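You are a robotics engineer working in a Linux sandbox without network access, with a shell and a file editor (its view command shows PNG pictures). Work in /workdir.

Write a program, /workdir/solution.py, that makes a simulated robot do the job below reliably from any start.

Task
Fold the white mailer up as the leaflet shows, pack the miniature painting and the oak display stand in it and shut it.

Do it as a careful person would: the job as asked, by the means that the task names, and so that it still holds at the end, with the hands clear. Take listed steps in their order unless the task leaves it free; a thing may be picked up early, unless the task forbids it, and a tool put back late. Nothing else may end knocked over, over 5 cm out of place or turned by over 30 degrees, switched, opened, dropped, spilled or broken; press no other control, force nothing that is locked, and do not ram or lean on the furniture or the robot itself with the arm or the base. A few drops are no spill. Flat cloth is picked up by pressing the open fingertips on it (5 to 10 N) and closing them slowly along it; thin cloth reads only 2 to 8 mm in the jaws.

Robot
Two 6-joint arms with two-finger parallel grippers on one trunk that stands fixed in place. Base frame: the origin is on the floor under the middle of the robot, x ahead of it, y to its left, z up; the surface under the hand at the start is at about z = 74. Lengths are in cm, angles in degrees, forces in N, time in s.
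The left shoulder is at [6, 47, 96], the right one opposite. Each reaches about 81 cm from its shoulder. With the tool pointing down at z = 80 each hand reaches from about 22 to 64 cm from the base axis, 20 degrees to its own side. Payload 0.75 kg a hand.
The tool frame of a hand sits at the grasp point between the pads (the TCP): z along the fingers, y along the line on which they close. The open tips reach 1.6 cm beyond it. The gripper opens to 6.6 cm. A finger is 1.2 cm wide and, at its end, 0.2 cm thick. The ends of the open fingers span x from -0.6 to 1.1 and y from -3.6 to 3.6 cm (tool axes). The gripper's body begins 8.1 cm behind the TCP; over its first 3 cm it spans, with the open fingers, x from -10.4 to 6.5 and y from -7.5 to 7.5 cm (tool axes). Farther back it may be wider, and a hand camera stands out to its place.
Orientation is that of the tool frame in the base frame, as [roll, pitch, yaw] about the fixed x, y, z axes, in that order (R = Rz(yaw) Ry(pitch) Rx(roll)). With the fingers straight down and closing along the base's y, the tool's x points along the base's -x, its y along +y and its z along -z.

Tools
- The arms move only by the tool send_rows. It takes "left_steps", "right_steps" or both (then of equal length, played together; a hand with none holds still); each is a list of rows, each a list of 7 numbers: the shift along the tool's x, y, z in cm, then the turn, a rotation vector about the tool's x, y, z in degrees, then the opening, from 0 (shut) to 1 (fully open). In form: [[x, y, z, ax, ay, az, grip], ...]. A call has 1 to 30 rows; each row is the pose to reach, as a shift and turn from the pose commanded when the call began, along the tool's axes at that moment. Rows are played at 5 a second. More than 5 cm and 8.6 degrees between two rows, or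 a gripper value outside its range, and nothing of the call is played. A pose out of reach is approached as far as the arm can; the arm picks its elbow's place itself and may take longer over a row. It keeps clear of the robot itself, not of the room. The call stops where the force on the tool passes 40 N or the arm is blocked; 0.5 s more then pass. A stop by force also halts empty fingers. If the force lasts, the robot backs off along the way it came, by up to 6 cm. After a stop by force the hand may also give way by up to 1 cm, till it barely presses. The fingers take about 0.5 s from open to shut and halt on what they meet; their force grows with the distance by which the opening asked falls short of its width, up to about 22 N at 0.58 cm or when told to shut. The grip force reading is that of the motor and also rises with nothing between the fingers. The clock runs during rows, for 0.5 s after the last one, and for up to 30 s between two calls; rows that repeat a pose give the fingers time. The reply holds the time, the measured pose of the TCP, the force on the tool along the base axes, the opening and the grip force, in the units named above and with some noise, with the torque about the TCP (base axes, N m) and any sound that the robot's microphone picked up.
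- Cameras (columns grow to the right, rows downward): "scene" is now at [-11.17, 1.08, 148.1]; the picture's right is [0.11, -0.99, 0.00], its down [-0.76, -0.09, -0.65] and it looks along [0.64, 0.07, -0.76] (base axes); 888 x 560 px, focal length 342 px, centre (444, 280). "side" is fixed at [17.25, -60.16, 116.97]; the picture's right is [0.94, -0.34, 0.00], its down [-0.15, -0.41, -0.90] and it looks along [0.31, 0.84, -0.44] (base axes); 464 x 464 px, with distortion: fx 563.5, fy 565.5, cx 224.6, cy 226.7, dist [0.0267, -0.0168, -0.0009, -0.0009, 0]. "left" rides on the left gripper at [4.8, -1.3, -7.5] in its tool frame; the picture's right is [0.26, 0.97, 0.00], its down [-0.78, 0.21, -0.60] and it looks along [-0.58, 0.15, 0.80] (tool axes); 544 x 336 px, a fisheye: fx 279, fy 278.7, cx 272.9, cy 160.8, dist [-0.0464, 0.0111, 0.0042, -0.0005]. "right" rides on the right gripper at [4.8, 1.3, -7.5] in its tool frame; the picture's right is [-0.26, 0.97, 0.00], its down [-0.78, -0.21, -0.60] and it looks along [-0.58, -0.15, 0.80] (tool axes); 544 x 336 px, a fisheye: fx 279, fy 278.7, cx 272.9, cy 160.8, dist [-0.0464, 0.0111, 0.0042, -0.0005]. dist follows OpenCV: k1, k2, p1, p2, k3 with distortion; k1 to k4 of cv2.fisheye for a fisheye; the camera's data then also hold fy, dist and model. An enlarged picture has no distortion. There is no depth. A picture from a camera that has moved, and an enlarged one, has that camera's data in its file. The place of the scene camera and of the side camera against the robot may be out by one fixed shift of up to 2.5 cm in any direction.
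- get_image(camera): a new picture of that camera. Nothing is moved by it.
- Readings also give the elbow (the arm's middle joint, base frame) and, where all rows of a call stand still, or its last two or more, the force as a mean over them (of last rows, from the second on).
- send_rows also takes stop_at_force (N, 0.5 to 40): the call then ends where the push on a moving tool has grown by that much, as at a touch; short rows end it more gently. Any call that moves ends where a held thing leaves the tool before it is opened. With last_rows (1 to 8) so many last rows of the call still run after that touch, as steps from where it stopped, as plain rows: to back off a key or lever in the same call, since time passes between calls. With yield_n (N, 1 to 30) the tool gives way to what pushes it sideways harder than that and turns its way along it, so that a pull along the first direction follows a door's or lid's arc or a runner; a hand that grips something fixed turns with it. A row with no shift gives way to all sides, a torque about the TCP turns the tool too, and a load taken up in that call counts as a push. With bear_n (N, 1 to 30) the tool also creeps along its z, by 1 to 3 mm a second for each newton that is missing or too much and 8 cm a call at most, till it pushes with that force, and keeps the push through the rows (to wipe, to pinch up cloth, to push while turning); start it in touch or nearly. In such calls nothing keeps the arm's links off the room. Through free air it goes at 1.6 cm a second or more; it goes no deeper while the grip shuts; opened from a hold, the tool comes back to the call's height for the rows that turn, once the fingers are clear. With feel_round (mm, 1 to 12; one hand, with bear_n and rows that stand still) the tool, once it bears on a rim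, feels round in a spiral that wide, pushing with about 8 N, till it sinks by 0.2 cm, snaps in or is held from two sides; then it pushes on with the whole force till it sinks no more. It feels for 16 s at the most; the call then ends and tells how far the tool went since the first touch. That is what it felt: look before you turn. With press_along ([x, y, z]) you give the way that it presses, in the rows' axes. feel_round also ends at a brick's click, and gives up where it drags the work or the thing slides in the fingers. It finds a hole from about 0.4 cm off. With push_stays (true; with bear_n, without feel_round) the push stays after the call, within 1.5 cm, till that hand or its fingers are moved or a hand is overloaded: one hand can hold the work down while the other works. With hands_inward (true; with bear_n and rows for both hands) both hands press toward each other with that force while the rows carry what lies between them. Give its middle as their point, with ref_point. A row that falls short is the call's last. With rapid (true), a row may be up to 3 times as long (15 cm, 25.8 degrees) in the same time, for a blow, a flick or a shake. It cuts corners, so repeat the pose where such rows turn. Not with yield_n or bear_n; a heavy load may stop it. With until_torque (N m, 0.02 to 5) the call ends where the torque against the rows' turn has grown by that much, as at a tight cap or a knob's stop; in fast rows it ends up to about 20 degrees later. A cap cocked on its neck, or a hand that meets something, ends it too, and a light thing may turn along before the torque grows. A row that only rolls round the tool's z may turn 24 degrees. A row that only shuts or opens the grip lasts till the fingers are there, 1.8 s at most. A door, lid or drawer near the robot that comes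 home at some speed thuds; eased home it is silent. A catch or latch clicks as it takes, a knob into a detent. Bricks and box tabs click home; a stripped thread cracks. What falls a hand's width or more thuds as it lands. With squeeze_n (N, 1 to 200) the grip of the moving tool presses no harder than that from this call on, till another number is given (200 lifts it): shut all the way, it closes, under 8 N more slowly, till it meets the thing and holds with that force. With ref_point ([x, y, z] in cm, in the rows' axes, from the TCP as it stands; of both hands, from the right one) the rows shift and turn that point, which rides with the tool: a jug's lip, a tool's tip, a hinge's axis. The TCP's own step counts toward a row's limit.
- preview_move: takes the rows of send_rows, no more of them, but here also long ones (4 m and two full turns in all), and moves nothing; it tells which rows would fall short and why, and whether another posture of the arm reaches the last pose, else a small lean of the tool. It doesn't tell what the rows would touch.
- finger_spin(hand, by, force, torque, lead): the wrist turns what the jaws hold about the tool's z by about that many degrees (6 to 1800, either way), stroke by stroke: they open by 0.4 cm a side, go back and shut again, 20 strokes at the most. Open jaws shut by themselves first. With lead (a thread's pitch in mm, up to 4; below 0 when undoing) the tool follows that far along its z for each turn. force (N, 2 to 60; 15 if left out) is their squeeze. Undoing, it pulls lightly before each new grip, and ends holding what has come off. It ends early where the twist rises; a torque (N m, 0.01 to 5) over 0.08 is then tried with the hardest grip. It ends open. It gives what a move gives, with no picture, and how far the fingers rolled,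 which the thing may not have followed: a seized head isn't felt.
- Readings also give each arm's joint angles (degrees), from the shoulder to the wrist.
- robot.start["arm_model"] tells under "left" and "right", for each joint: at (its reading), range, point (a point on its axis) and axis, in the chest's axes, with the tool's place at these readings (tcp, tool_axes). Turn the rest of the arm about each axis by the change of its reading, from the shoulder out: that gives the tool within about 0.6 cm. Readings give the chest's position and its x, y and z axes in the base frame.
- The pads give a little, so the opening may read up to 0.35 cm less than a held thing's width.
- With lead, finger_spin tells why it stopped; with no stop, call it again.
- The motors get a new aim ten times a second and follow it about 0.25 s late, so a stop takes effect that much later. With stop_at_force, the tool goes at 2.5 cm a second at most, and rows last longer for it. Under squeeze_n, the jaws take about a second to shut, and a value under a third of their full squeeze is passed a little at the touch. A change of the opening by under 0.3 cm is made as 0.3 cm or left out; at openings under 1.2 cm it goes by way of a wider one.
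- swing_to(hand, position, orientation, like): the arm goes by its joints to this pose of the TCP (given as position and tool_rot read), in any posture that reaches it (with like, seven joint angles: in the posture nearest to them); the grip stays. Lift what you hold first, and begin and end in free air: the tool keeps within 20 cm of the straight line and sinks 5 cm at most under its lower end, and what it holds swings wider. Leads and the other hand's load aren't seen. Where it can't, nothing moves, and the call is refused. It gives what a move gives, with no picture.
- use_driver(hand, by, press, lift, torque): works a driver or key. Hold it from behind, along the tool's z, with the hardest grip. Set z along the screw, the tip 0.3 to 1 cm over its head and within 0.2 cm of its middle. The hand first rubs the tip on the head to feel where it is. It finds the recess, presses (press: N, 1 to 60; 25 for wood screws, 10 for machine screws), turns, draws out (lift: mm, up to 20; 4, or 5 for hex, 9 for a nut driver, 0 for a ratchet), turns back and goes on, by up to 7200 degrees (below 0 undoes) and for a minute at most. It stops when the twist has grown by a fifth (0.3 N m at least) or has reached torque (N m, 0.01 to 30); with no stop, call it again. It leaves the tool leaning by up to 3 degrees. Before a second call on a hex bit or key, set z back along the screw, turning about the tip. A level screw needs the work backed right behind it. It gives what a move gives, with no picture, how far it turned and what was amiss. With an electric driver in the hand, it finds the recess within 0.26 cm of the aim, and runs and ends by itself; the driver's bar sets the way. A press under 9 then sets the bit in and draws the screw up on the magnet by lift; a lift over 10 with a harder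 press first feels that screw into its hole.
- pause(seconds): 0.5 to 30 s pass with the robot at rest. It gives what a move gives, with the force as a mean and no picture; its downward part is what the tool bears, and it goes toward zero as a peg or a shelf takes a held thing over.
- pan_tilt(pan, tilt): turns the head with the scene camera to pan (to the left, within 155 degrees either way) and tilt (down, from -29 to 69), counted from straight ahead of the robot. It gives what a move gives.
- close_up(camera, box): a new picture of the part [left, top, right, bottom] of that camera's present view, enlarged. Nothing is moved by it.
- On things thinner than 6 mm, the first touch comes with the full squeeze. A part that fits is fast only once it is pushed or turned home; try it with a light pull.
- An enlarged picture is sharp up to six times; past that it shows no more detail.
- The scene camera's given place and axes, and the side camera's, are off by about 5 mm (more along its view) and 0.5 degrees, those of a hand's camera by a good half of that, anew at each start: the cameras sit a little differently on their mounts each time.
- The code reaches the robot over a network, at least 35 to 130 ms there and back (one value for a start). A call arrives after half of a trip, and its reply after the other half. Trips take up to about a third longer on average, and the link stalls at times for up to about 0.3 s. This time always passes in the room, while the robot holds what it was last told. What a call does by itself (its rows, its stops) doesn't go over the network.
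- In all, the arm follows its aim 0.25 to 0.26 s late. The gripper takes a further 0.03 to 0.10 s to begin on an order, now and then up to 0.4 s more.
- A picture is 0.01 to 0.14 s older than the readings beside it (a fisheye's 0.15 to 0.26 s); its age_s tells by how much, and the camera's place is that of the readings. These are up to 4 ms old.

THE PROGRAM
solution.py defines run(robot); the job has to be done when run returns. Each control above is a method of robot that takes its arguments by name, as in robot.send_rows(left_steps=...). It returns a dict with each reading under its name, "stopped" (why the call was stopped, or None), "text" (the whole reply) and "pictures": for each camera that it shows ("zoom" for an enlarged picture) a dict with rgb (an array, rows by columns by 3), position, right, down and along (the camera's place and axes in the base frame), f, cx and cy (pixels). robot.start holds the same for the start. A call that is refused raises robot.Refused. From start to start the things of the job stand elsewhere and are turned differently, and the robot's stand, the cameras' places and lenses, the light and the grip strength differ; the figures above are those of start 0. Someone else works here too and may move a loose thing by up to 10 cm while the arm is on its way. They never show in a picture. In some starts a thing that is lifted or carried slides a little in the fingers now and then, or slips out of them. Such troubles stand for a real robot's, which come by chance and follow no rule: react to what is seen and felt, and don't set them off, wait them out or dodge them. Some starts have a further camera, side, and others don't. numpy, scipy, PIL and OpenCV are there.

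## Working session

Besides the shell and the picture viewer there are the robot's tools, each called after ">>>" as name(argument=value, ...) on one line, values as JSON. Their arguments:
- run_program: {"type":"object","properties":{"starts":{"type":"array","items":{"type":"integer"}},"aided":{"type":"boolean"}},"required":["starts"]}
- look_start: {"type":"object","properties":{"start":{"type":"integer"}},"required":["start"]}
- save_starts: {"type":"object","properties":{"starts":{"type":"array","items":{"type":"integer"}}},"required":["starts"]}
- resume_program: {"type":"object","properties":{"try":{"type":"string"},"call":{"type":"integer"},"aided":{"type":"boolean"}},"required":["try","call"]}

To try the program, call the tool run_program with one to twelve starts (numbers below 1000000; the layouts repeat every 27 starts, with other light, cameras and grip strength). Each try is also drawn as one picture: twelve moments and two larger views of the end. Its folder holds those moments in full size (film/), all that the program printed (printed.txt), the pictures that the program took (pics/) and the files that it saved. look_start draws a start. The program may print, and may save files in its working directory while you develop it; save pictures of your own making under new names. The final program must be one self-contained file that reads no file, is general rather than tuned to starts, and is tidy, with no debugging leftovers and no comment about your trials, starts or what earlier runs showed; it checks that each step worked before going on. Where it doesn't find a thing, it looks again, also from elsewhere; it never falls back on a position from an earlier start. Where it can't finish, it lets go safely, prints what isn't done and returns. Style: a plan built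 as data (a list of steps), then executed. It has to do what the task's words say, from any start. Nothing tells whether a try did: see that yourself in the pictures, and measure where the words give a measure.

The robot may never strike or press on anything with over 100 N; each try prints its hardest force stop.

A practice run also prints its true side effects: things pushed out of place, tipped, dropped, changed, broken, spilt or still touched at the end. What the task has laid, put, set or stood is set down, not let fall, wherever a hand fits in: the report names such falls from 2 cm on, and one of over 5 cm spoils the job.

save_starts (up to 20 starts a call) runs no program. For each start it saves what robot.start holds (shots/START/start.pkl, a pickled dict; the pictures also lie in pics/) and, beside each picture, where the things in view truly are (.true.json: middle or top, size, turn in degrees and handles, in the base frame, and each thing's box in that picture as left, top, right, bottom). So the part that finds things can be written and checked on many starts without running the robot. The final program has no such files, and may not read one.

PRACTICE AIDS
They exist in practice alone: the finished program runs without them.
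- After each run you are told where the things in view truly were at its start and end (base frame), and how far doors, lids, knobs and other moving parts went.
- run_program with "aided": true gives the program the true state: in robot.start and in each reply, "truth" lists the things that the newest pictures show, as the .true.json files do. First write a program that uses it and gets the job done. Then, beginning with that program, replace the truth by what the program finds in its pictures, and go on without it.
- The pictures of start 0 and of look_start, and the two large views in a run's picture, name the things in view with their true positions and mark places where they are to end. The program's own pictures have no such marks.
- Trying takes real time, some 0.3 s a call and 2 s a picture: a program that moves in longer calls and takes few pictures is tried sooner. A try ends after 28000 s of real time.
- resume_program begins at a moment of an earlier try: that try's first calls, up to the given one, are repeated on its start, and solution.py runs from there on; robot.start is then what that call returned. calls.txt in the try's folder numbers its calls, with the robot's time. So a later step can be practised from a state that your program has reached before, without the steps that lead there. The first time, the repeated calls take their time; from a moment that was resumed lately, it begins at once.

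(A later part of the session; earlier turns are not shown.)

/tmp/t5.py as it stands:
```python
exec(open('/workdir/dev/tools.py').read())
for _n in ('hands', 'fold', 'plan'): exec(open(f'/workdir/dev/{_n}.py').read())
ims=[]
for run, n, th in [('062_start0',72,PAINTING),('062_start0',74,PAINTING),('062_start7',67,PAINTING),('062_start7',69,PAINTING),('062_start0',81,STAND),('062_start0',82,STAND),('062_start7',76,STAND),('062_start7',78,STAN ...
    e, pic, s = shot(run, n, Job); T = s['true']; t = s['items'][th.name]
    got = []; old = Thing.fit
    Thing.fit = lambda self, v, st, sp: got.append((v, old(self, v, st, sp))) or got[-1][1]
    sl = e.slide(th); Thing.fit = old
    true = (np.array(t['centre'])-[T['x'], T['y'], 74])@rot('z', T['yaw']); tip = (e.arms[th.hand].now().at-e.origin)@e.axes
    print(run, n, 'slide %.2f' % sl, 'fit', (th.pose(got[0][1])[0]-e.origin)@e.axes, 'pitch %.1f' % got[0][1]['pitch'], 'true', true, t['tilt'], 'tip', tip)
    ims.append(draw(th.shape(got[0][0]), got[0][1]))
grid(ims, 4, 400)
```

```bash
cd /workdir && cat dev/core.py
```

```text
"""Folds the white mailer as its leaflet shows, packs the painting and the stand, and shuts the lid.

Card springs back, so each crease is bent past its goal and held there for a while. The mailer is tracked as a model of hinged
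panels whose edges are laid on the pictures; the same fits tell the errors of the cameras and of the arms' joints.
The mailer's frame has its origin on the table under the middle of its floor, X to the right and Y toward the lid.
"""
import re
import warnings
from dataclasses import dataclass, field, replace
from functools import cached_property
from itertools import product
from typing import Callable

import cv2
import numpy as np
from scipy.spatial.transform import Rotation as Rot

warnings.filterwarnings('ignore', message='Gimbal lock')
HANDS = ('left', 'right')
SIDE = {'left': -1, 'right': 1}
OTHER = {'left': 'right', 'right': 'left'}
TABLE = 74.0
X, Y, UP = np.eye(3)
PLACE = ('x', 'y', 'yaw')
CAMERA = ('cam x', 'cam y', 'cam z', 'cam rx', 'cam ry', 'cam rz')


class Failed(Exception):
    """A move or a look that did not work out."""


# ---------------------------------------------------------------- geometry
def sind(a):
    return np.sin(np.radians(a))


def cosd(a):
    return np.cos(np.radians(a))


def unit(v):
    return np.array(v, float)/np.linalg.norm(v)


def rot(axis, deg):
    c, s = cosd(deg), sind(deg)
    return np.array({'x': [[1, 0, 0], [0, c, -s], [0, s, c]], 'y': [[c, 0, s], [0, 1, 0], [-s, 0, c]], 'z': [[c, -s, 0], [s, c, 0], [0, 0, 1]]}[axis])


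def rotvec(R):
    return np.degrees(Rot.from_matrix(R).as_rotvec())


def turn(v):
    return Rot.from_rotvec(np.radians(v)).as_matrix()


def blend(A, B, f):
    return A@turn(f*rotvec(A.T@B))


def frame(z, x):
    """Tool axes with the fingers along z and the tool's x as near to x as can be."""
    z = unit(z)
    x = unit(np.array(x, float)-z*(np.array(x, float)@z))
    return np.column_stack([x, np.cross(z, x), z])


def pose(s, outward, backward, spin):
    """Tool axes, in the mailer's frame, for a hand that leans to side s and to the lid; spin turns the tool's x from that side to the lid."""
    z = unit([-s*np.tan(np.radians(outward)), -np.tan(np.radians(backward)), -1])
    return turn(np.degrees(np.arccos(-z[2]))*unit(np.cross(-UP, z)+1e-9))@frame(-UP, [s*cosd(spin), sind(spin), 0])


# ---------------------------------------------------------------- the arms
SHOULDER = {'left': np.array([6., 47, 96]), 'right': np.array([6., -47, 96])}
UPPER, FORE, HAND, CRANK = 30.594, 30.0, 19.97, 11.31
LOW, HIGH = np.array([-175, -104, 13, -174, -104, -174.]), np.array([175, 69.7, 177, 174, 125, 174.])
LAG = np.array([0.17, 1.0, 0.45, 0.2, 0.27, 0.25])            # degrees that friction holds each joint back
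SAG = np.array([0, 0.025, 0.015, 0.09, 0.07, 0])              # degrees per cm of the hand's lever
STIFF = np.array([250, 300, 780, 100, 400, 30.])              # N cm per degree
TIP = np.array([0.33, 0, 1.62])                               # between the fingers' ends, in the tool frame
BLOCK = np.array([4.47, 0, -9.12])                            # from there to the edge of the hand camera's block
OPEN = 6.6
BODY = np.array([*product((-3.2, 3.2), (-7.5, 7.5), (-7.2, -10.2)), *product((-10.4, 6.5), (-2.5, 2.5), (-9.4, -14)),
                 *product((-3, 3), (-3, 3), (-23,))])         # corners of the hand, in the tool frame
FURNITURE = np.array([[(-99, -99, 0), (17, 99, 83.3)], [(-99, -99, 0), (99, -36, 91)], [(-99, 61, 0), (99, 99, 200)],
                      [(63, -10, 0), (99, 32, 100)], [(-99, -99, 0), (99, 99, TABLE)]])     # own plate, counter, wall, leaflet, table


def ik(hand, p, R, near=None):
    """Joint angles for a pose of the TCP, or None."""
    s, w = SIDE[hand], p-HAND*R[:, 2]-SHOULDER[hand]
    d = np.linalg.norm(w)
    if d >= UPPER+FORE:
        return None
    swivel, tilt = np.degrees([np.arctan2(w[1], w[0]), np.arctan2(np.hypot(w[0], w[1]), w[2])])
    a, b = (np.degrees(np.arccos((u*u+d*d-v*v)/(2*u*d))) for u, v in ((UPPER, FORE), (FORE, UPPER)))
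    M = (rot('z', swivel)@rot('y', tilt+b)).T@R
    wrist = np.degrees([s*np.arctan2(M[1, 2], M[0, 2]), np.arccos(np.clip(M[2, 2], -1, 1)), s*np.arctan2(M[2, 1], -M[2, 0])])
    q = np.array([s*swivel, tilt-a-CRANK, a+b+CRANK, *wrist])
    if near is None:
        return q
    return min(((v-near+180) % 360-180+near for v in (q, flip(q))), key=lambda v: np.abs(v-near).sum())


def flip(q):
    """The same pose with the wrist bent the other way."""
    return (q*[1, 1, 1, 1, -1, 1]+[180, 180, 180, 0, 180, 0]) % 360-180


def within(q):
    return q is not None and bool(np.all(q >= LOW) and np.all(q <= HIGH))


def chain(hand, q):
    """The TCP, the tool's axes, and a point and the axis of every joint."""
    s, shoulder = SIDE[hand], SHOULDER[hand]
    base = rot('z', s*q[0])
    fore = base@rot('y', q[1]+q[2])
    rolled = fore@rot('z', s*q[3])
    R = rolled@rot('y', q[4])@rot('z', s*q[5])
    elbow = shoulder+UPPER*(base@rot('y', q[1]+CRANK))[:, 2]
    wrist = elbow+FORE*fore[:, 2]
    return (wrist+HAND*R[:, 2], R, np.array([shoulder, shoulder, elbow, wrist, wrist, wrist]),
            np.array([s*UP, base[:, 1], base[:, 1], s*fore[:, 2], rolled[:, 1], s*R[:, 2]]))


@dataclass
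class Aim:
    """Where a hand is to be: at is the end of the finger on the tool's side (-1 or 1; 0 for between the two)."""
    at: np.ndarray
    R: np.ndarray
    gap: float = OPEN
    side: int = 0
    push: np.ndarray = field(default_factory=lambda: np.zeros(3))     # the force that it is to bear with
    bite: float = 0.                                                  # how much narrower than gap the jaws are told to go

    def tip(self, side=0):
        return self.at+self.R[:, 1]*(side-self.side)*self.gap/2

    def shifted(self, by, **changes):
        return replace(self, at=self.at+by, **changes)

    def eased(self, **changes):
        return replace(self, push=np.zeros(3), **changes)

    def outline(self):
        """Points on the edges of the finger that is meant, or of both."""
        b = np.arange(0, 5.8, 0.15)
        return np.concatenate([np.column_stack([x, s*y, -b])@self.R.T+self.tip(s) for s in ([self.side] if self.side else [-1, 1])
                               for x in (-0.52-0.32*b, 0.52+0.19*b) for y in (0.08*b, 0.1+0.45*b)])

    def toward(self, goal, f):
        at, gap, push, bite = (a+f*(b-a) for a, b in ((self.tip(goal.side), goal.at), (self.gap, goal.gap), (self.push, goal.push), (self.bite, goal.bite)))
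        return Aim(at, blend(self.R, goal.R, f), gap, goal.side, push, bite)


class Arm:
    """One arm's readings, and what is known of their errors."""

    def __init__(self, rig, name):
        self.rig, self.name = rig, name
        self.offset = np.zeros(6)                                     # from the read to the true joint angles
        self.trail = np.array([-LAG, LAG])                            # what a joint trails by, going up and going down
        self.command, self.aim = (*self.read(), self.gap/OPEN), self.now()

    def reading(self, what):
        return np.array(self.rig.last[f'{self.name}_{what}'], float)

    def read(self):
        return self.reading('position'), Rot.from_euler('xyz', self.reading('tool_rot'), degrees=True).as_matrix()

    @property
    def gap(self):
        return float(self.reading('finger_gap'))

    @property
    def squeeze(self):
        return float(self.reading('gripper_force'))

    def joints(self):
        raw = np.delete(self.reading('joint angles'), 2)
        q = ik(self.name, *self.read(), raw)
        return raw if q is None or np.abs(q-raw).max() > 1.5 else q

    def now(self):
        p, R = chain(self.name, self.joints()+self.offset)[:2]
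        return Aim(p+R@TIP, R, self.gap)

    def miss(self, aim):
        return aim.at-self.now().tip(aim.side)

    def solve(self, aim, near=None):
        q = ik(self.name, aim.tip()-aim.R@TIP, aim.R, near)
        return None if q is None else q-self.offset

    def reach(self, aim, near=None):
        q = self.solve(aim, near)
        if not within(q):
            raise Failed(f'the {self.name} hand cannot reach {aim.at.round(1)}')
        return q

    def cramp(self, *aims):
        """0 for an easy path; more the nearer it comes to the end of a joint's range or to the furniture."""
        q, worst = None, 0
        for aim in aims:
            q = self.solve(aim, q)
            if not within(q):
                return np.inf
            body = (aim.tip()+(BODY-TIP)@aim.R.T)[:, None]
            clear = np.maximum(FURNITURE[:, 0]-body, body-FURNITURE[:, 1]).max(2).min(0)
            room = np.array([*np.minimum(q-LOW, HIGH-q)/15, (q[2]-CRANK)/50, q[4]/25, *clear/3.5])
            worst = max(worst, np.sum(np.clip(1-room, 0, None)**2))
        return worst

    def row(self, aim, q, way):
        """The pose and grip to command so that the soft joints, going this way, end up at q."""
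        _, R, points, axes = chain(self.name, q)
        weight, load = (np.sum(np.cross(at-points, force)*axes, 1) for at, force in ((points[3]+9*R[:, 2]-R[:, 0], -UP), (aim.at, aim.push)))
        trail = SAG*weight+self.trail[0]*(1+way)/2+self.trail[1]*(1-way)/2
        return (*chain(self.name, np.clip(q-trail+load/STIFF, LOW, HIGH))[:2], np.clip((aim.gap-aim.bite)/OPEN, 0, 1))

    def rows(self, aims):
        """The rows for some aims, the joint angles at the last, and the way that each joint goes there."""
        q, rows = self.joints(), []
        for aim in aims:
            last, q = q, self.reach(aim, q)
            way = np.clip((q-last)/0.1, -1, 1)
            rows.append(self.row(aim, q, way))
        return rows, q, way


class Rig:
    """Moves the two arms."""

    def __init__(self, robot):
        self.robot, self.last, self.clicked, self.order = robot, robot.start, False, list(HANDS)
        self.arms = {name: Arm(self, name) for name in HANDS}

    def call(self, control, **arguments):
        try:
            reply = getattr(self.robot, control)(**arguments)
        except self.robot.Refused as refusal:
            raise Failed(f'{control} was refused: {refusal}') from None
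        if 'left_position' in reply:
            self.last = reply
            self.clicked = self.clicked or 'click' in reply['text']
        return reply

    def wait(self, seconds):
        end = self.last['time']+seconds
        while self.call('pause', seconds=max(end-self.last['time'], 0.5))['stopped'] and self.last['time'] < end:
            self.anchor()

    def swing_joints(self, arm, p, R, like):
        self.call('swing_to', hand=arm.name, position=p.tolist(), orientation=Rot.from_matrix(R).as_euler('xyz', degrees=True).tolist(),
                  like=np.insert(like, 2, 0).tolist())
        arm.command = p, R, arm.command[2]

    def swing(self, hand, aim, flipped=False):
        """Goes to an aim joint by joint; flipped bends the wrist the other way."""
        arm = self.arms[hand]
        q = arm.reach(aim)
        if flipped:
            q = arm.reach(aim, flip(q))
        self.swing_joints(arm, *arm.row(aim, q, 0)[:2], q)
        arm.aim = arm.aim.eased(at=aim.tip(), R=aim.R, side=0)
        if self.last['stopped']:
            self.halt(self.last['stopped'])

    def anchor(self):
        """A stop, or a high force, puts the measured pose in place of the commanded one: this commands it anew."""
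        for _ in range(3):
            stopped = False
            for arm in self.arms.values():
                try:
                    self.swing_joints(arm, *arm.command[:2], arm.joints())
                    stopped = stopped or self.last['stopped']
                except Failed:
                    arm.command = (*arm.read(), arm.command[2])
            if not stopped:
                return
        for arm in self.arms.values():
            arm.command = (*arm.read(), arm.command[2])

    def halt(self, why):
        for arm in self.arms.values():
            arm.aim = replace(arm.now(), bite=arm.aim.bite)
            arm.command = arm.row(arm.aim, arm.joints(), 0)
        self.anchor()
        raise Failed(why)

    def send(self, rows, **options):
        """Plays each arm's rows, with further ones between any that lie too far apart."""
        done = {arm: [arm.command] for arm in rows}
        while next(iter(rows.values())):
            if any(np.linalg.norm(r[0][0]-done[arm][-1][0]) > 4.8 or np.linalg.norm(rotvec(done[arm][-1][1].T@r[0][1])) > 8.3
                   for arm, r in rows.items()):
                for arm, r in rows.items():
                    p, R, _ = done[arm][-1]
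                    r.insert(0, ((p+r[0][0])/2, blend(R, r[0][1], 0.5), r[0][2]))
            else:
                for arm, r in rows.items():
                    done[arm].append(r.pop(0))
        first, end = 1, len(next(iter(done.values())))
        while first < end:
            last, steps = min(first+30, end), {}
            for arm, r in done.items():
                p0, R0, _ = arm.command
                steps[arm.name+'_steps'] = [[*((p-p0)@R0).tolist(), *rotvec(R0.T@R).tolist(), float(grip)] for p, R, grip in r[first:last]]
            stopped = self.call('send_rows', **steps, **options)['stopped']
            slack = re.search(r'row (\d+).*held thing left', stopped or '')      # card that eases between the fingers counts as such
            if slack:
                last = min(first+int(slack[1]), last)
            elif stopped or 'out of reach' in self.last['text']:
                self.halt(stopped or 'a pose is out of reach')
            for arm, r in done.items():
                arm.command = r[last-1]
            if slack or any(np.linalg.norm(arm.reading('contact_force')) > 38 for arm in self.arms.values()):
                self.anchor()
            first = last

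    def move(self, ways, step=2., spin=5., hold=0, free=False, **options):
        """Takes each hand named in ways through its aims, in step with the other. A free move also shows how the joints trail."""
        self.order.sort(key=lambda hand: hand in ways)
        ways = {self.arms[hand]: way if isinstance(way, list) else [way] for hand, way in ways.items()}
        aims = {arm: [arm.aim] for arm in ways}
        for i in range(max(map(len, ways.values()))):
            legs = {arm: (aims[arm][-1], way[min(i, len(way)-1)]) for arm, way in ways.items()}
            n = int(np.ceil(max(max(np.linalg.norm(b.at-a.tip(b.side))/step, np.linalg.norm(rotvec(a.R.T@b.R))/spin,
                                    np.linalg.norm(b.push-a.push)/10, abs(b.side*(b.gap-a.gap))/0.6, 0.1) for a, b in legs.values())))
            for arm, (a, b) in legs.items():
                aims[arm] += [a.toward(b, (k+1)/n) for k in range(n)]
        plans, before = {arm: arm.rows(aims[arm][1:]) for arm in ways}, {arm: arm.joints() for arm in ways}
        self.send({arm: rows+rows[-1:]*hold for arm, (rows, _, _) in plans.items()}, **options)
        for arm, (_, q, way) in plans.items():
            arm.aim = aims[arm][-1]
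            for j in np.nonzero(free & (np.abs(way) == 1) & (np.abs(arm.joints()-before[arm]) > 0.3))[0]:
                arm.trail[int(way[j] < 0), j] += 0.4*np.clip(arm.joints()[j]-q[j], -0.5, 0.5)

    def travel(self, ways, **options):
        """A move through free air, on which the wrist rolls the way that its range allows."""
        paths = {hand: [] for hand in ways}
        for hand, way in ways.items():
            arm = self.arms[hand]
            start, q = arm.aim, arm.joints()
            for goal in way if isinstance(way, list) else [way]:
                end = arm.reach(goal)
                paths[hand] += [replace(start.toward(goal, f), R=chain(hand, q+f*(end-q)+arm.offset)[1]) for f in (0.25, 0.5, 0.75)]+[goal]
                start, q = goal, end
        self.move(paths, step=4., spin=7.5, free=True, **options)

    def track(self, hand, aims):
        """Goes from aim to aim, and takes the miss at each into account for the next."""
        miss = np.zeros(3)
        for aim in aims:
            self.move({hand: aim.shifted(miss)}, step=0.6)
            miss += np.clip(0.7*self.arms[hand].miss(aim), -0.3, 0.3)

    def grip(self, hand, aim, squeeze):
        """Closes the jaws, and waits till they stand still."""
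        self.move({hand: aim}, squeeze_n=squeeze, hold=3)
        for _ in range(5):
            gap = self.arms[hand].gap
            self.wait(0.5)
            if gap-self.arms[hand].gap < 0.1:
                break

    def firm(self, hand):
        """Pushes on till the hand is where it was aimed."""
        arm = self.arms[hand]
        goal, way = arm.aim, unit(arm.aim.push)
        for _ in range(3):
            if arm.miss(goal)@way > 0.1:
                self.move({hand: arm.aim.shifted(min(arm.miss(goal)@way, 0.6)*way)})
```

```bash
cd /workdir && cat dev/eyes.py dev/hands.py
```

```text
# ---------------------------------------------------------------- looking
class Eyes(Rig):
    """Learns the mailer's place and the errors of arms and cameras from every picture and touch, by a Kalman filter.

    Its values are the mailer's x, y and yaw; each arm's six joint offsets and its camera's shift and turn; the scene camera's shift and turn."""
    PARTS = {'left': slice(3, 15), 'right': slice(15, 27), 'scene': slice(27, 33)}
    MIDDLE = np.array([36, 14, TABLE])

    def __init__(self, robot):
        super().__init__(robot)
        self.state, self.scene = {}, None
        self.mounts = {camera: np.zeros(6) for camera in self.PARTS}
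        self.doubt = np.diag(np.square([0, 0, 0]+[0.8, 0.8, 0.8, 2.5, 0.8, 3, 0.08, 0.08, 0.1, 0.35, 0.35, 0.35]*2+[1.3, 1.3, 2, 0.6, 0.6, 0.6]))
        self.random = np.random.default_rng(0)

    @property
    def axes(self):
        return rot('z', self.state['yaw'])

    @property
    def origin(self):
        return np.array([self.state['x'], self.state['y'], TABLE])

    def angle(self, crease):
        return self.state.get(crease, 0.)

    def disturbed(self, moved, turned):
        self.doubt += np.diag(np.square([moved, moved, turned]+([0.03]*6+[0]*6)*2+[0]*6))

    def learn(self, slope, miss, noise):
        gain = self.doubt@slope.T@np.linalg.inv(slope@self.doubt@slope.T+noise)
        change = gain@miss
        self.doubt = self.doubt-gain@slope@self.doubt
        self.state.update({k: self.state[k]+c for k, c in zip(PLACE, change)})
        for camera, part in self.PARTS.items():
            self.mounts[camera] += change[part][-6:]
        for hand, arm in self.arms.items():
            arm.offset = arm.offset+change[self.PARTS[hand]][:6]

    def touched(self, hand, height):
        """The finger that the hand is aimed by rests on something this high above the table."""
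        arm = self.arms[hand]
        now = arm.now()
        finger = replace(now, at=now.tip(arm.aim.side), side=arm.aim.side)
        _, _, points, axes = chain(hand, arm.joints()+arm.offset)
        slope = np.zeros((1, len(self.doubt)))
        slope[0, self.PARTS[hand]][:6] = np.radians(np.cross(axes, finger.at-points))[:, 2]
        self.learn(slope, np.clip([TABLE+height-finger.outline()[:, 2].min()], -0.6, 0.6), 0.07**2)

    def picture(self, camera, at=None, half=33):
        """A hand's picture, taken at rest; or the scene camera's, enlarged about a point."""
        if camera != 'scene':
            self.wait(0.5)
            return self.call('get_image', camera=camera)['pictures'][camera]
        at = self.origin+self.axes@[0, 5, 3] if at is None else at
        (u, v), wide = View(self.scene).pixels(at), half*self.scene['f']/np.linalg.norm(at-self.scene['position'])
        rows, columns = np.shape(self.scene['rgb'])[:2]
        box = np.clip([u-wide, v-0.63*wide, u+wide, v+0.63*wide], 0, [columns, rows]*2)
        return self.call('close_up', camera='scene', box=[int(k) for k in box])['pictures']['zoom']

    def view(self, camera, picture):
        """The picture as from the camera's true place, and how that place, against the mailer, depends on the filter's values."""
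        slope, mount = np.zeros((6, len(self.doubt))), self.mounts[camera]
        if camera == 'scene':
            view = View(picture, self.MIDDLE, mount[:3], turn(mount[3:]))
            slope[:, self.PARTS[camera]] = np.eye(6)
        else:
            arm = self.arms[camera]
            (p0, R0), (p, R, points, axes) = arm.read(), chain(camera, arm.joints()+arm.offset)
            view = View(picture, p0+R0@TIP, p-p0+(R-R0)@TIP+R@mount[:3], R@turn(mount[3:])@R0.T)
            slope[:, self.PARTS[camera]] = np.block([[np.radians(np.cross(axes, view.pivot-points)).T, R, 0*R], [axes.T, 0*R, R]])
        if self.state:
            slope[0, 0] = slope[1, 1] = slope[5, 2] = -1
            slope[:3, 2] = np.radians(np.cross(view.pivot-self.origin, UP))
        return view, slope

    def find_mount(self, hand):
        """Measures where the hand's camera sits, by the fingers in its picture."""
        view, arm = View(self.picture(hand)), self.arms[hand]
        p, R = arm.read()
        found = fit_fingers(view, p, R, arm.gap)
        if found.hits > 25:
            self.mounts[hand][:3] = [found.state[k] for k in CAMERA[:3]]@R
        else:
            self.doubt[self.PARTS[hand], self.PARTS[hand]][6:9, 6:9] = 0.3**2*np.eye(3)

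    def look(self, camera, creases={}, picture=None, least=0.22):
        """Lays the mailer on a picture, and tells if it was there. creases names the angles to be measured, and how far each may be off."""
        view, slope = self.view(camera, picture or self.picture(camera))
        noise = np.diag(np.square([0.02]*3+[0.03]*3 if camera == 'scene' else [0.07]*3+[0.18]*3))
        expected = slope@self.doubt@slope.T+noise
        spread = np.minimum(2*np.sqrt(np.diag(expected)), [1.5]*3+[4]*3)
        shape, fits = mailer_shape(view, self.state), []
        for guess in [np.zeros(6), *self.random.multivariate_normal(np.zeros(6), expected, 20 if spread[3:5].max() > 2 else 2)]:
            reaches = (2, 1.4)*bool(spread[3:5].max() > 2)+(1., 0.5, 0.25, 0.12)
            fits.append(shape.snap({**self.state, **dict(zip(CAMERA, guess))}, {**dict(zip(CAMERA, spread)), **creases}, reaches))
            if fits[-1].share > 0.55:
                break
        found = max(fits, key=lambda f: f.hits)
        if found.hits < 35 or found.share < least:
            return False
        error = np.array([found.state.pop(k) for k in CAMERA])
        self.state = found.state
        self.learn(slope, error, noise*max(1, 110/found.hits)**2+found.doubt[:6, :6])
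        return True

    def confirm(self, hand, creases={}):
        """A last look before a hand touches the mailer."""
        self.disturbed(0.3, 1)
        if not (self.look(hand, creases) or self.look('scene', creases)):
            raise Failed('the mailer is not where it was')

    def measure(self, creases):
        """Finds the mailer near where it was left, with these creases at any angle."""
        picture = self.picture('scene')
        view, before = self.view('scene', picture)[0], self.state
        still = [n for n in PANELS if not any(n in family(crease) for crease in creases)]
        shape = mailer_shape(view, before, still if len(still) > 4 else PANELS)
        guesses = [before, search(view, card_pixels(view), mailer_faces, before, 11, before['yaw']+np.arange(-24, 25, 3.), 0.4)[0]]
        guesses += [{**guess, **{k: guess[k]+self.random.normal(0, off) for k, off in zip(PLACE, (1, 1, 3))}} for guess in guesses*3]
        state = max((shape.snap(guess, dict(x=1., y=1., yaw=4.), (2, 1.4, 1, 0.5, 0.3)) for guess in guesses), key=lambda fit: fit.hits).state
        for name in creases:
            state.update(sweep(view, state, name))
        self.state = state
        self.disturbed(1, 4)
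        loose = {name: 3 for name in ('front', 'back', 'lid') if state.get('front' if name == 'front' else 'back', 0) > 10}
        bends = {n: 6 for name in creases if name.endswith('outer') and state[name] < 80 for n in family(name)}
        if self.look('scene', {**loose, **bends, **dict.fromkeys(creases, 5)}, picture, 0.4):
            return True
        self.state = before
        return False

    def search_mailer(self, camera):
        view = self.view(camera, self.picture(camera, self.MIDDLE+[4, 0, 0], 58))[0]
        image, yaws = card_pixels(view), self.state['yaw']+np.arange(-70, 71, 5.) if self.angle('front') > 20 else np.arange(-180, 180, 5.)
        state, _ = search(view, image, mailer_faces, {**self.state, 'x': self.MIDDLE[0], 'y': self.MIDDLE[1]}, 25, yaws, 0.5)
        self.state, _ = search(view, image, mailer_faces, state, 4, state['yaw']+np.arange(-6, 7, 2))
        self.disturbed(3, 8)

    def spot(self, thing, camera, near=None):
        """Where a thing lies, or None. It is sought by its colour on the whole table, or as what is not table near a state."""
        view = self.view(camera, self.picture(camera, self.MIDDLE+[4, 0, 0], 58))[0]
        image = solid_pixels(view) if near else thing.pixels(view)
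        state, score = search(view, image, thing.faces, near or dict(x=42, y=16), 4 if near else 46, np.arange(0, 180, 10.))
        if score > (0.3 if near else 0.4):
            state, _ = search(view, image, thing.faces, state, 3, state['yaw']+np.arange(-9, 10, 3), 0.15)
            return thing.fit(view, state, dict(x=0.5, y=0.5, yaw=4))


# ---------------------------------------------------------------- moves that several steps share
HINGE, WALL = 5.65, 5.9
SPRING = 0.015                                                # N cm per degree, for each cm of a crease
CREEP = 15                                                    # seconds till a held crease has given all that it will
LENGTH = {name: np.ptp(CREASES[name], axis=0).max()+1 for name in CREASES}
WALLS, WINGS = ('front', 'back'), ('left wing', 'right wing')
EARS = {side: (f'{side} front ear', f'{side} back ear') for side in HANDS}


def rest(angle):
    """Where a crease springs back to after it was held at this angle."""
    return 0.73*(angle-25)


def span(start, end, step=6):
    return np.linspace(start, end, int(abs(end-start)/step)+2)


class Hands(Eyes):
    """Places and tool axes are given here in the mailer's frame."""

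    def aim(self, at, R, gap=OPEN, side=0, push=0., bite=0.):
        return Aim(self.origin+self.axes@np.array(at, float), self.axes@R, gap, side, -push*UP, bite)

    def beside(self, aim, *shifts):
        return [aim.shifted(self.axes@np.array(shift, float)) for shift in shifts]

    def against(self, name, angle, spot, R, gap=0., side=0, off=0., force=0., **creases):
        """The aim that puts a finger on a panel's outer face, with its tip over spot, when the panel is folded to angle."""
        axes, origin = placed({**self.state, name: angle, **creases})[name]
        aim = Aim(origin+axes@[*spot, 0], self.axes@R, gap, side, force*axes[:, 2])
        points = (aim.outline()-origin)@axes
        return aim.shifted(-axes[:, 2]*(np.max(points[over(name, points), 2], initial=0)+THICK/2+off))

    def arc(self, name, keys, start, end, **more):
        """Aims that push a panel from one angle to another. keys has, for some angles, the spot to push on and the tool's axes."""
        aims, (_, crease, out, _) = [], PANELS[name]
        for angle in span(start, end):
            at = np.interp(angle, [key[0] for key in keys], range(len(keys)))
            i = min(int(at), len(keys)-2)
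            (_, a, A), (_, b, B) = keys[i:i+2]
            spot = np.array(a)+(at-i)*(np.array(b)-a)
            force = SPRING*LENGTH[name]*np.clip(min(angle-self.angle(name), angle/2), 0, None)/((spot-crease)@out)
            aims.append(self.against(name, angle, spot, blend(A, B, at-i), force=force, **more))
        return aims

    def across(self, name, spot, along, x, gap, out=0., push=0., **creases):
        """The aim that has a panel between the jaws, which point along a direction in it; out draws them back."""
        axes, origin = placed({**self.state, **creases})[name]
        R = axes@frame([*along, 0], x)
        return Aim(origin+axes@[*spot, 0]-out*R[:, 2], R, gap, 0, -push*UP, 1.5*(gap <= THICK))

    def pinch(self, hand, aim, squeeze=22):
        self.grip(hand, aim, squeeze)
        if not aim.gap-0.35 < self.arms[hand].gap < aim.gap+0.5 or self.arms[hand].gap < 0.12:
            raise Failed(f'the {hand} hand did not get hold of the card')

    def rise(self, *hands, height=14.):
        aims = {hand: self.arms[hand].aim.eased() for hand in hands}
        self.move({hand: [aim, aim.shifted(max(TABLE+height-aim.at[2], 0)*UP)] for hand, aim in aims.items()}, step=3.)

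    def away(self, hand):
        return Aim(np.array([36, 2-29*SIDE[hand], TABLE+19]), frame([0, 0.3*SIDE[hand], -1], [-1, -SIDE[hand], 0]))

    def aside(self, *hands):
        ways = {hand: self.away(hand) for hand in hands if np.linalg.norm(self.arms[hand].miss(self.away(hand))) > 3}
        if ways:
            self.travel(ways)

    def stow(self):
        """Clears the scene camera's view of the whole table."""
        for hand in HANDS:
            self.swing(hand, Aim(np.array([30, -42*SIDE[hand], TABLE+30]), frame(-UP, -X)))

    def withdraw(self, hand):
        """Takes a hand away from wherever it is: it lets go, backs out, rises and leaves to its side."""
        s, now = SIDE[hand], self.arms[hand].now()
        if self.state and now.at[2] < TABLE+25 and np.linalg.norm(now.at-self.away(hand).at) > 3:
            loose = replace(now, gap=min(now.gap+1.5, OPEN)*(now.gap > 0.12))
            self.move({hand: loose}, hold=2)
            out = loose.shifted(-7*now.R[:, 2]+0.5*UP, gap=OPEN if 0.12 < now.gap < 2 else loose.gap)
            high = out.shifted(max(TABLE+12-out.at[2], 0)*UP)
            clear = self.beside(high, [s*max(21-s*(high.at-self.origin)@self.axes[:, 0], 0), 0, 4])[0]
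            for aim in (out, high, clear):
                if self.arms[hand].cramp(aim) < 2:
                    self.move({hand: aim})
        self.swing(hand, self.away(hand))

    def survey(self, creases=()):
        """Measures the mailer. If it isn't where it was left, it is sought with the hands out of view, and then by their cameras."""
        for camera in (None, 'scene', *HANDS):
            if camera == 'scene':
                self.stow()
            elif camera:
                self.swing(camera, self.away(camera))
            if camera:
                self.search_mailer(camera)
            if self.state and self.measure(creases):
                return
        raise Failed('the mailer cannot be found')

    def land(self, hands, at, height=THICK):
        """Sets fingers down lightly, and learns their height from the touch. at(hand, z, push) gives the aims."""
        self.move({hand: at(hand, height+1, 0) for hand in hands}, free=True)
        self.move({hand: [at(hand, height, 0), at(hand, height, 4)] for hand in hands}, step=0.4)
        for hand in hands:
            self.touched(hand, height)

    def hold(self, hand, spot, R, push=15., gap=0.):
        """Presses the mailer's floor down with the fingertips."""
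        def at(_, z, push):
            return self.aim([*spot, z], R, gap, push=push)
        self.travel({hand: at(hand, 9, 0)})
        self.confirm(hand)
        self.land([hand], at)
        self.move({hand: at(hand, THICK, push)})

    def steady(self, hand):
        self.hold(hand, (SIDE[hand]*3.6, -2.2), pose(SIDE[hand], 17, -3, 180), 12)

    def box_grip(self, hand, gap, z=3.6, **more):
        return self.aim([SIDE[hand]*8.97, -2.4, z], pose(SIDE[hand], 0, -20, 90), gap, **more)

    def hold_box(self, hand):
        """Holds the mailer by a finished side wall."""
        self.travel({hand: self.box_grip(hand, 3.5, 10)})
        self.confirm(hand)
        self.move({hand: self.box_grip(hand, 3.5)}, free=True)
        self.pinch(hand, self.box_grip(hand, 1., bite=1.5))
        self.move({hand: self.box_grip(hand, 1., bite=1.5, push=8)})

    def free_box(self, hand):
        self.move({hand: [self.box_grip(hand, 1., bite=1.5), self.box_grip(hand, 3.5)]}, hold=2)
        self.move({hand: self.box_grip(hand, 3.5, 10)})

    def press_side(self, hand, y):
        """Holds the mailer down by the top of a side wall."""
        s = SIDE[hand]

        def at(x, z, push=0.):
            return self.aim([s*x, y, z], pose(s, 45, 0, -90), 0, push=push)
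        self.travel({hand: at(15, 10)})
        self.confirm(hand, {'lid': 3, 'tuck': 8, **dict.fromkeys(WINGS, 5)})
        self.move({hand: [at(11, 7.5), at(9.05, 7)]}, free=True)
        self.move({hand: [at(9.05, 6.3), at(9.05, 6.3, 12)]}, step=0.5)
        if self.arms[hand].now().at[2] < TABLE+5.6:
            raise Failed(f'the {hand} hand slid off the wall')

    def leave(self, hand):
        aim = self.arms[hand].aim.eased()
        self.move({hand: self.beside(aim, [0, 0, 0], [0, 0, 0.5], [SIDE[hand]*7, 0, 4])})

    def locked(self, side):
        return self.angle(f'{side} outer') > 80

    def place(self, station):
        """Slides the mailer to where both hands can do the next step."""
        goal = dict(zip(PLACE, station))
        for _ in range(3):
            there = all(abs(goal[k]-self.state[k]) < room for k, room in zip(PLACE, (0.9, 2, 5)))
            holders = [side for side in HANDS if self.locked(side)]
            if there or not holders and any(self.angle(f'{side} outer') > 10 for side in HANDS):
                return
            if holders:
                self.shove(holders[-1], goal)
            else:
                self.drag(goal)
            self.aside(*HANDS)
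            self.survey()

    def shove(self, hand, goal):
        self.hold_box(hand)
        self.state.update(goal)
        self.move({hand: self.box_grip(hand, 1., bite=1.5, push=3)}, step=0.8, spin=3)
        self.free_box(hand)

    def drag(self, goal):
        """Slides the blank under the shut fingers of both hands, or of one where the other cannot reach it."""
        standing = self.angle('front') > 20
        spots = [(13, -2), (12.5, 0), (12.5, -3), (12.5, 3), (11.5, 8.5), (11.5, -8.5)][:1 if self.angle('back') > 66 else 2 if standing else None]

        def choose(hand, spots, goal):
            s, ends = SIDE[hand], [placed(state)['floor'] for state in (self.state, goal)]
            leans = [(12, 0)] if standing else product((12, 25), (0, -15, 15))
            return min(((0.01*abs(y)+self.arms[hand].cramp(*(Aim(p+R@[s*x, y, 0], R@tool) for R, p in ends)), (s*x, y), tool)
                        for (x, y), tool in product(spots, [pose(s, *lean, 0) for lean in leans])), key=lambda way: way[0])
        ways = {hand: choose(hand, spots, goal) for hand in HANDS}
        if max(way[0] for way in ways.values()) > 3:
            goal = {**goal, 'yaw': self.state['yaw']}
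            ways = dict([min(((hand, choose(hand, [(0, 0)], goal)) for hand in HANDS), key=lambda way: way[1][0])])

        def at(hand, z, push):
            return self.aim([*ways[hand][1], z], ways[hand][2], 0, push=push)
        self.travel({hand: at(hand, 9, 0) for hand in ways})
        self.confirm(min(ways))
        self.land(ways, at)
        self.move({hand: at(hand, THICK, 7) for hand in ways})
        self.state.update(goal)
        self.move({hand: at(hand, THICK, 7) for hand in ways}, step=0.8, spin=3)
        misses = {hand: np.clip(self.arms[hand].miss(self.arms[hand].aim), -1.5, 1.5)*[1, 1, 0] for hand in ways}
        self.move({hand: self.arms[hand].aim.shifted(miss) for hand, miss in misses.items()}, step=0.5)
        self.move({hand: at(hand, THICK, 0) for hand in ways})
        self.rise(*ways, height=8)
```

```bash
cd /workdir && cat tmp/t5.py; python3 tmp/t5.py '067*'; python3 tmp/t5.py '065*' | head -40
```

```text
import glob,re,sys
for f in sorted(glob.glob(f'/workdir/runs/{sys.argv[1]}/log.txt')):
    out=[]; on=False; pre=''
    for l in open(f):
        m=re.search(r'scene ok.* f=(\d+)/(\d+) b=(\d+)/(\d+)',l)
        if m and not on: pre=f'({m[2]},{m[4]})'
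        if 'brace:11' in l: on=True; out.append('\n     '*(len(out)>0 and len(' '.join(out).split('\n')[-1])>130)+f'|{pre if not out else ""}')
        if re.search('unbrace|raise_side|roll_side',l): on=False
        if on and m and 'out=' not in l: out.append(f'{m[1]}/{m[2]},{m[3]}/{m[4]}')
    print(f.split('/')[-2][4:],' '.join(out))
start119 |(75,68) 88/88,87/86
start120 |(74,67) 84/84,90/88 86/84,89/88
start152 |(74,69) 84/84,93/92 86/86,93/92 86/86,92/91 83/83,91/90 | 91/91,93/92 | 83/83,93/92 85/85,93/92 83/83,93/92 83/83,89/88 | 89/89,93/92 
     | 84/84,93/92 85/85,93/92 83/83,92/92 83/83,89/89 | 84/84,93/92 84/84,93/92 83/83,92/92 83/83,90/90 | 89/89,93/92 | 83/83,93/92 85/85,93/92 84/84,92/92 83/83,90/89 
     | 84/84,93/92 86/86,93/92 85/85,93/92 83/83,91/90 | 87/87,93/92 88/88,93/92 88/88,93/92 87/86,93/92 | 85/85,93/92 86/86,93/92 84/84,93/92 83/83,91/91 
     | 85/85,93/92 86/86,93/92 86/85,93/92 83/83,91/91 | 87/87,93/92 88/88,93/92 89/88,93/92 | 83/83,93/92 83/83,93/92 83/83,93/92 83/83,90/90 
     | 85/85,93/92 87/87,93/92 86/86,93/92 83/83,92/91
start153 |(75,67) 87/87,86/85
start181 |(74,68) 84/84,91/90 86/85,92/91 88/86,92/91 89/86,93/91 | 85/85,94/92 86/86,93/92 83/83,93/92 83/83,90/89 | 86/86,94/92 87/87,94/92 86/86,93/92 83/83,92/91 
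     | 88/88,93/92 | 84/84,93/92 84/84,93/92 83/83,93/92 83/83,89/88 | 86/86,93/92 88/87,93/92 90/87,93/92 | 87/87,93/92 89/89,93/92 
     | 83/83,93/92 84/84,93/92 83/83,93/92 83/83,89/88 | 86/86,93/92 87/87,93/92 86/86,93/92 83/83,92/92 | 87/87,93/92 88/88,93/92 | 83/83,93/92 83/83,93/92 83/83,93/92 83/83,89/88 
     | 85/85,93/92 86/86,93/92 85/85,92/91 83/83,91/90 | 89/88,93/92 | 83/83,93/92 83/83,93/92 83/83,93/92 83/83,89/89 | 86/86,93/92 86/86,93/92 84/84,93/92 83/83,91/90
start182 |(74,66) 86/87,86/85
start27 |(73,68) 83/84,93/92 87/84,92/92 89/84,93/92 | 84/85,94/92 89/86,93/92 | 83/83,94/92 87/84,92/92 83/83,90/88 83/83,87/86 | 89/89,93/92 
     | 84/83,93/92 84/84,92/92 84/83,89/89 84/83,87/87 | 86/86,93/92 87/87,93/92 87/87,92/91 84/84,91/90 | 89/88,93/92 | 85/85,93/92 86/86,93/92 84/84,91/91 84/83,89/88 
     | 88/88,93/92 89/88,93/92 | 89/89,93/92 | 84/84,93/92 87/85,93/92 89/86,93/92 | 81/80,93/92 81/80,93/92 81/80,92/91 81/80,87/86 
     | 89/88,93/92 | 84/84,93/92 86/85,93/92 84/84,90/89 84/83,88/87 | 87/87,93/92 89/87,93/92
start30 |(75,67) 88/88,88/87
start58 |(74,67) 90/90,83/82 90/90,83/82 92/92,78/77 | 92/92,90/89 | 86/86,93/92 87/87,93/92 87/87,92/92 87/86,92/92 | 90/90,92/92 | 86/86,89/89
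start59 |(74,68) 86/86,85/83 86/86,84/82 | 90/90,94/92 | 87/87,89/88
start87 |(73,69) 83/84,90/88 85/84,89/88
start88 |(74,68) 85/85,93/92 87/87,93/92 88/88,93/92 | 86/86,90/89
start1 |(73,69) 86/86,86/85
start10 |(74,69) 87/87,88/87
start13 |(76,66) 83/84,88/86 84/84,87/86 85/84,87/85
start15 |(74,69) 88/88,87/86
start16 |(73,69) 88/89,88/88
start2 |(76,67) 87/88,85/84
start8 |(75,67) 88/88,88/87 | 88/88,93/92 89/88,93/92 | 89/90,93/92 | 90/89,92/92 | 88/88,91/92 89/88,92/92 89/88,92/92 | 86/85,85/86
start9 |(74,67) 85/85,90/89
```

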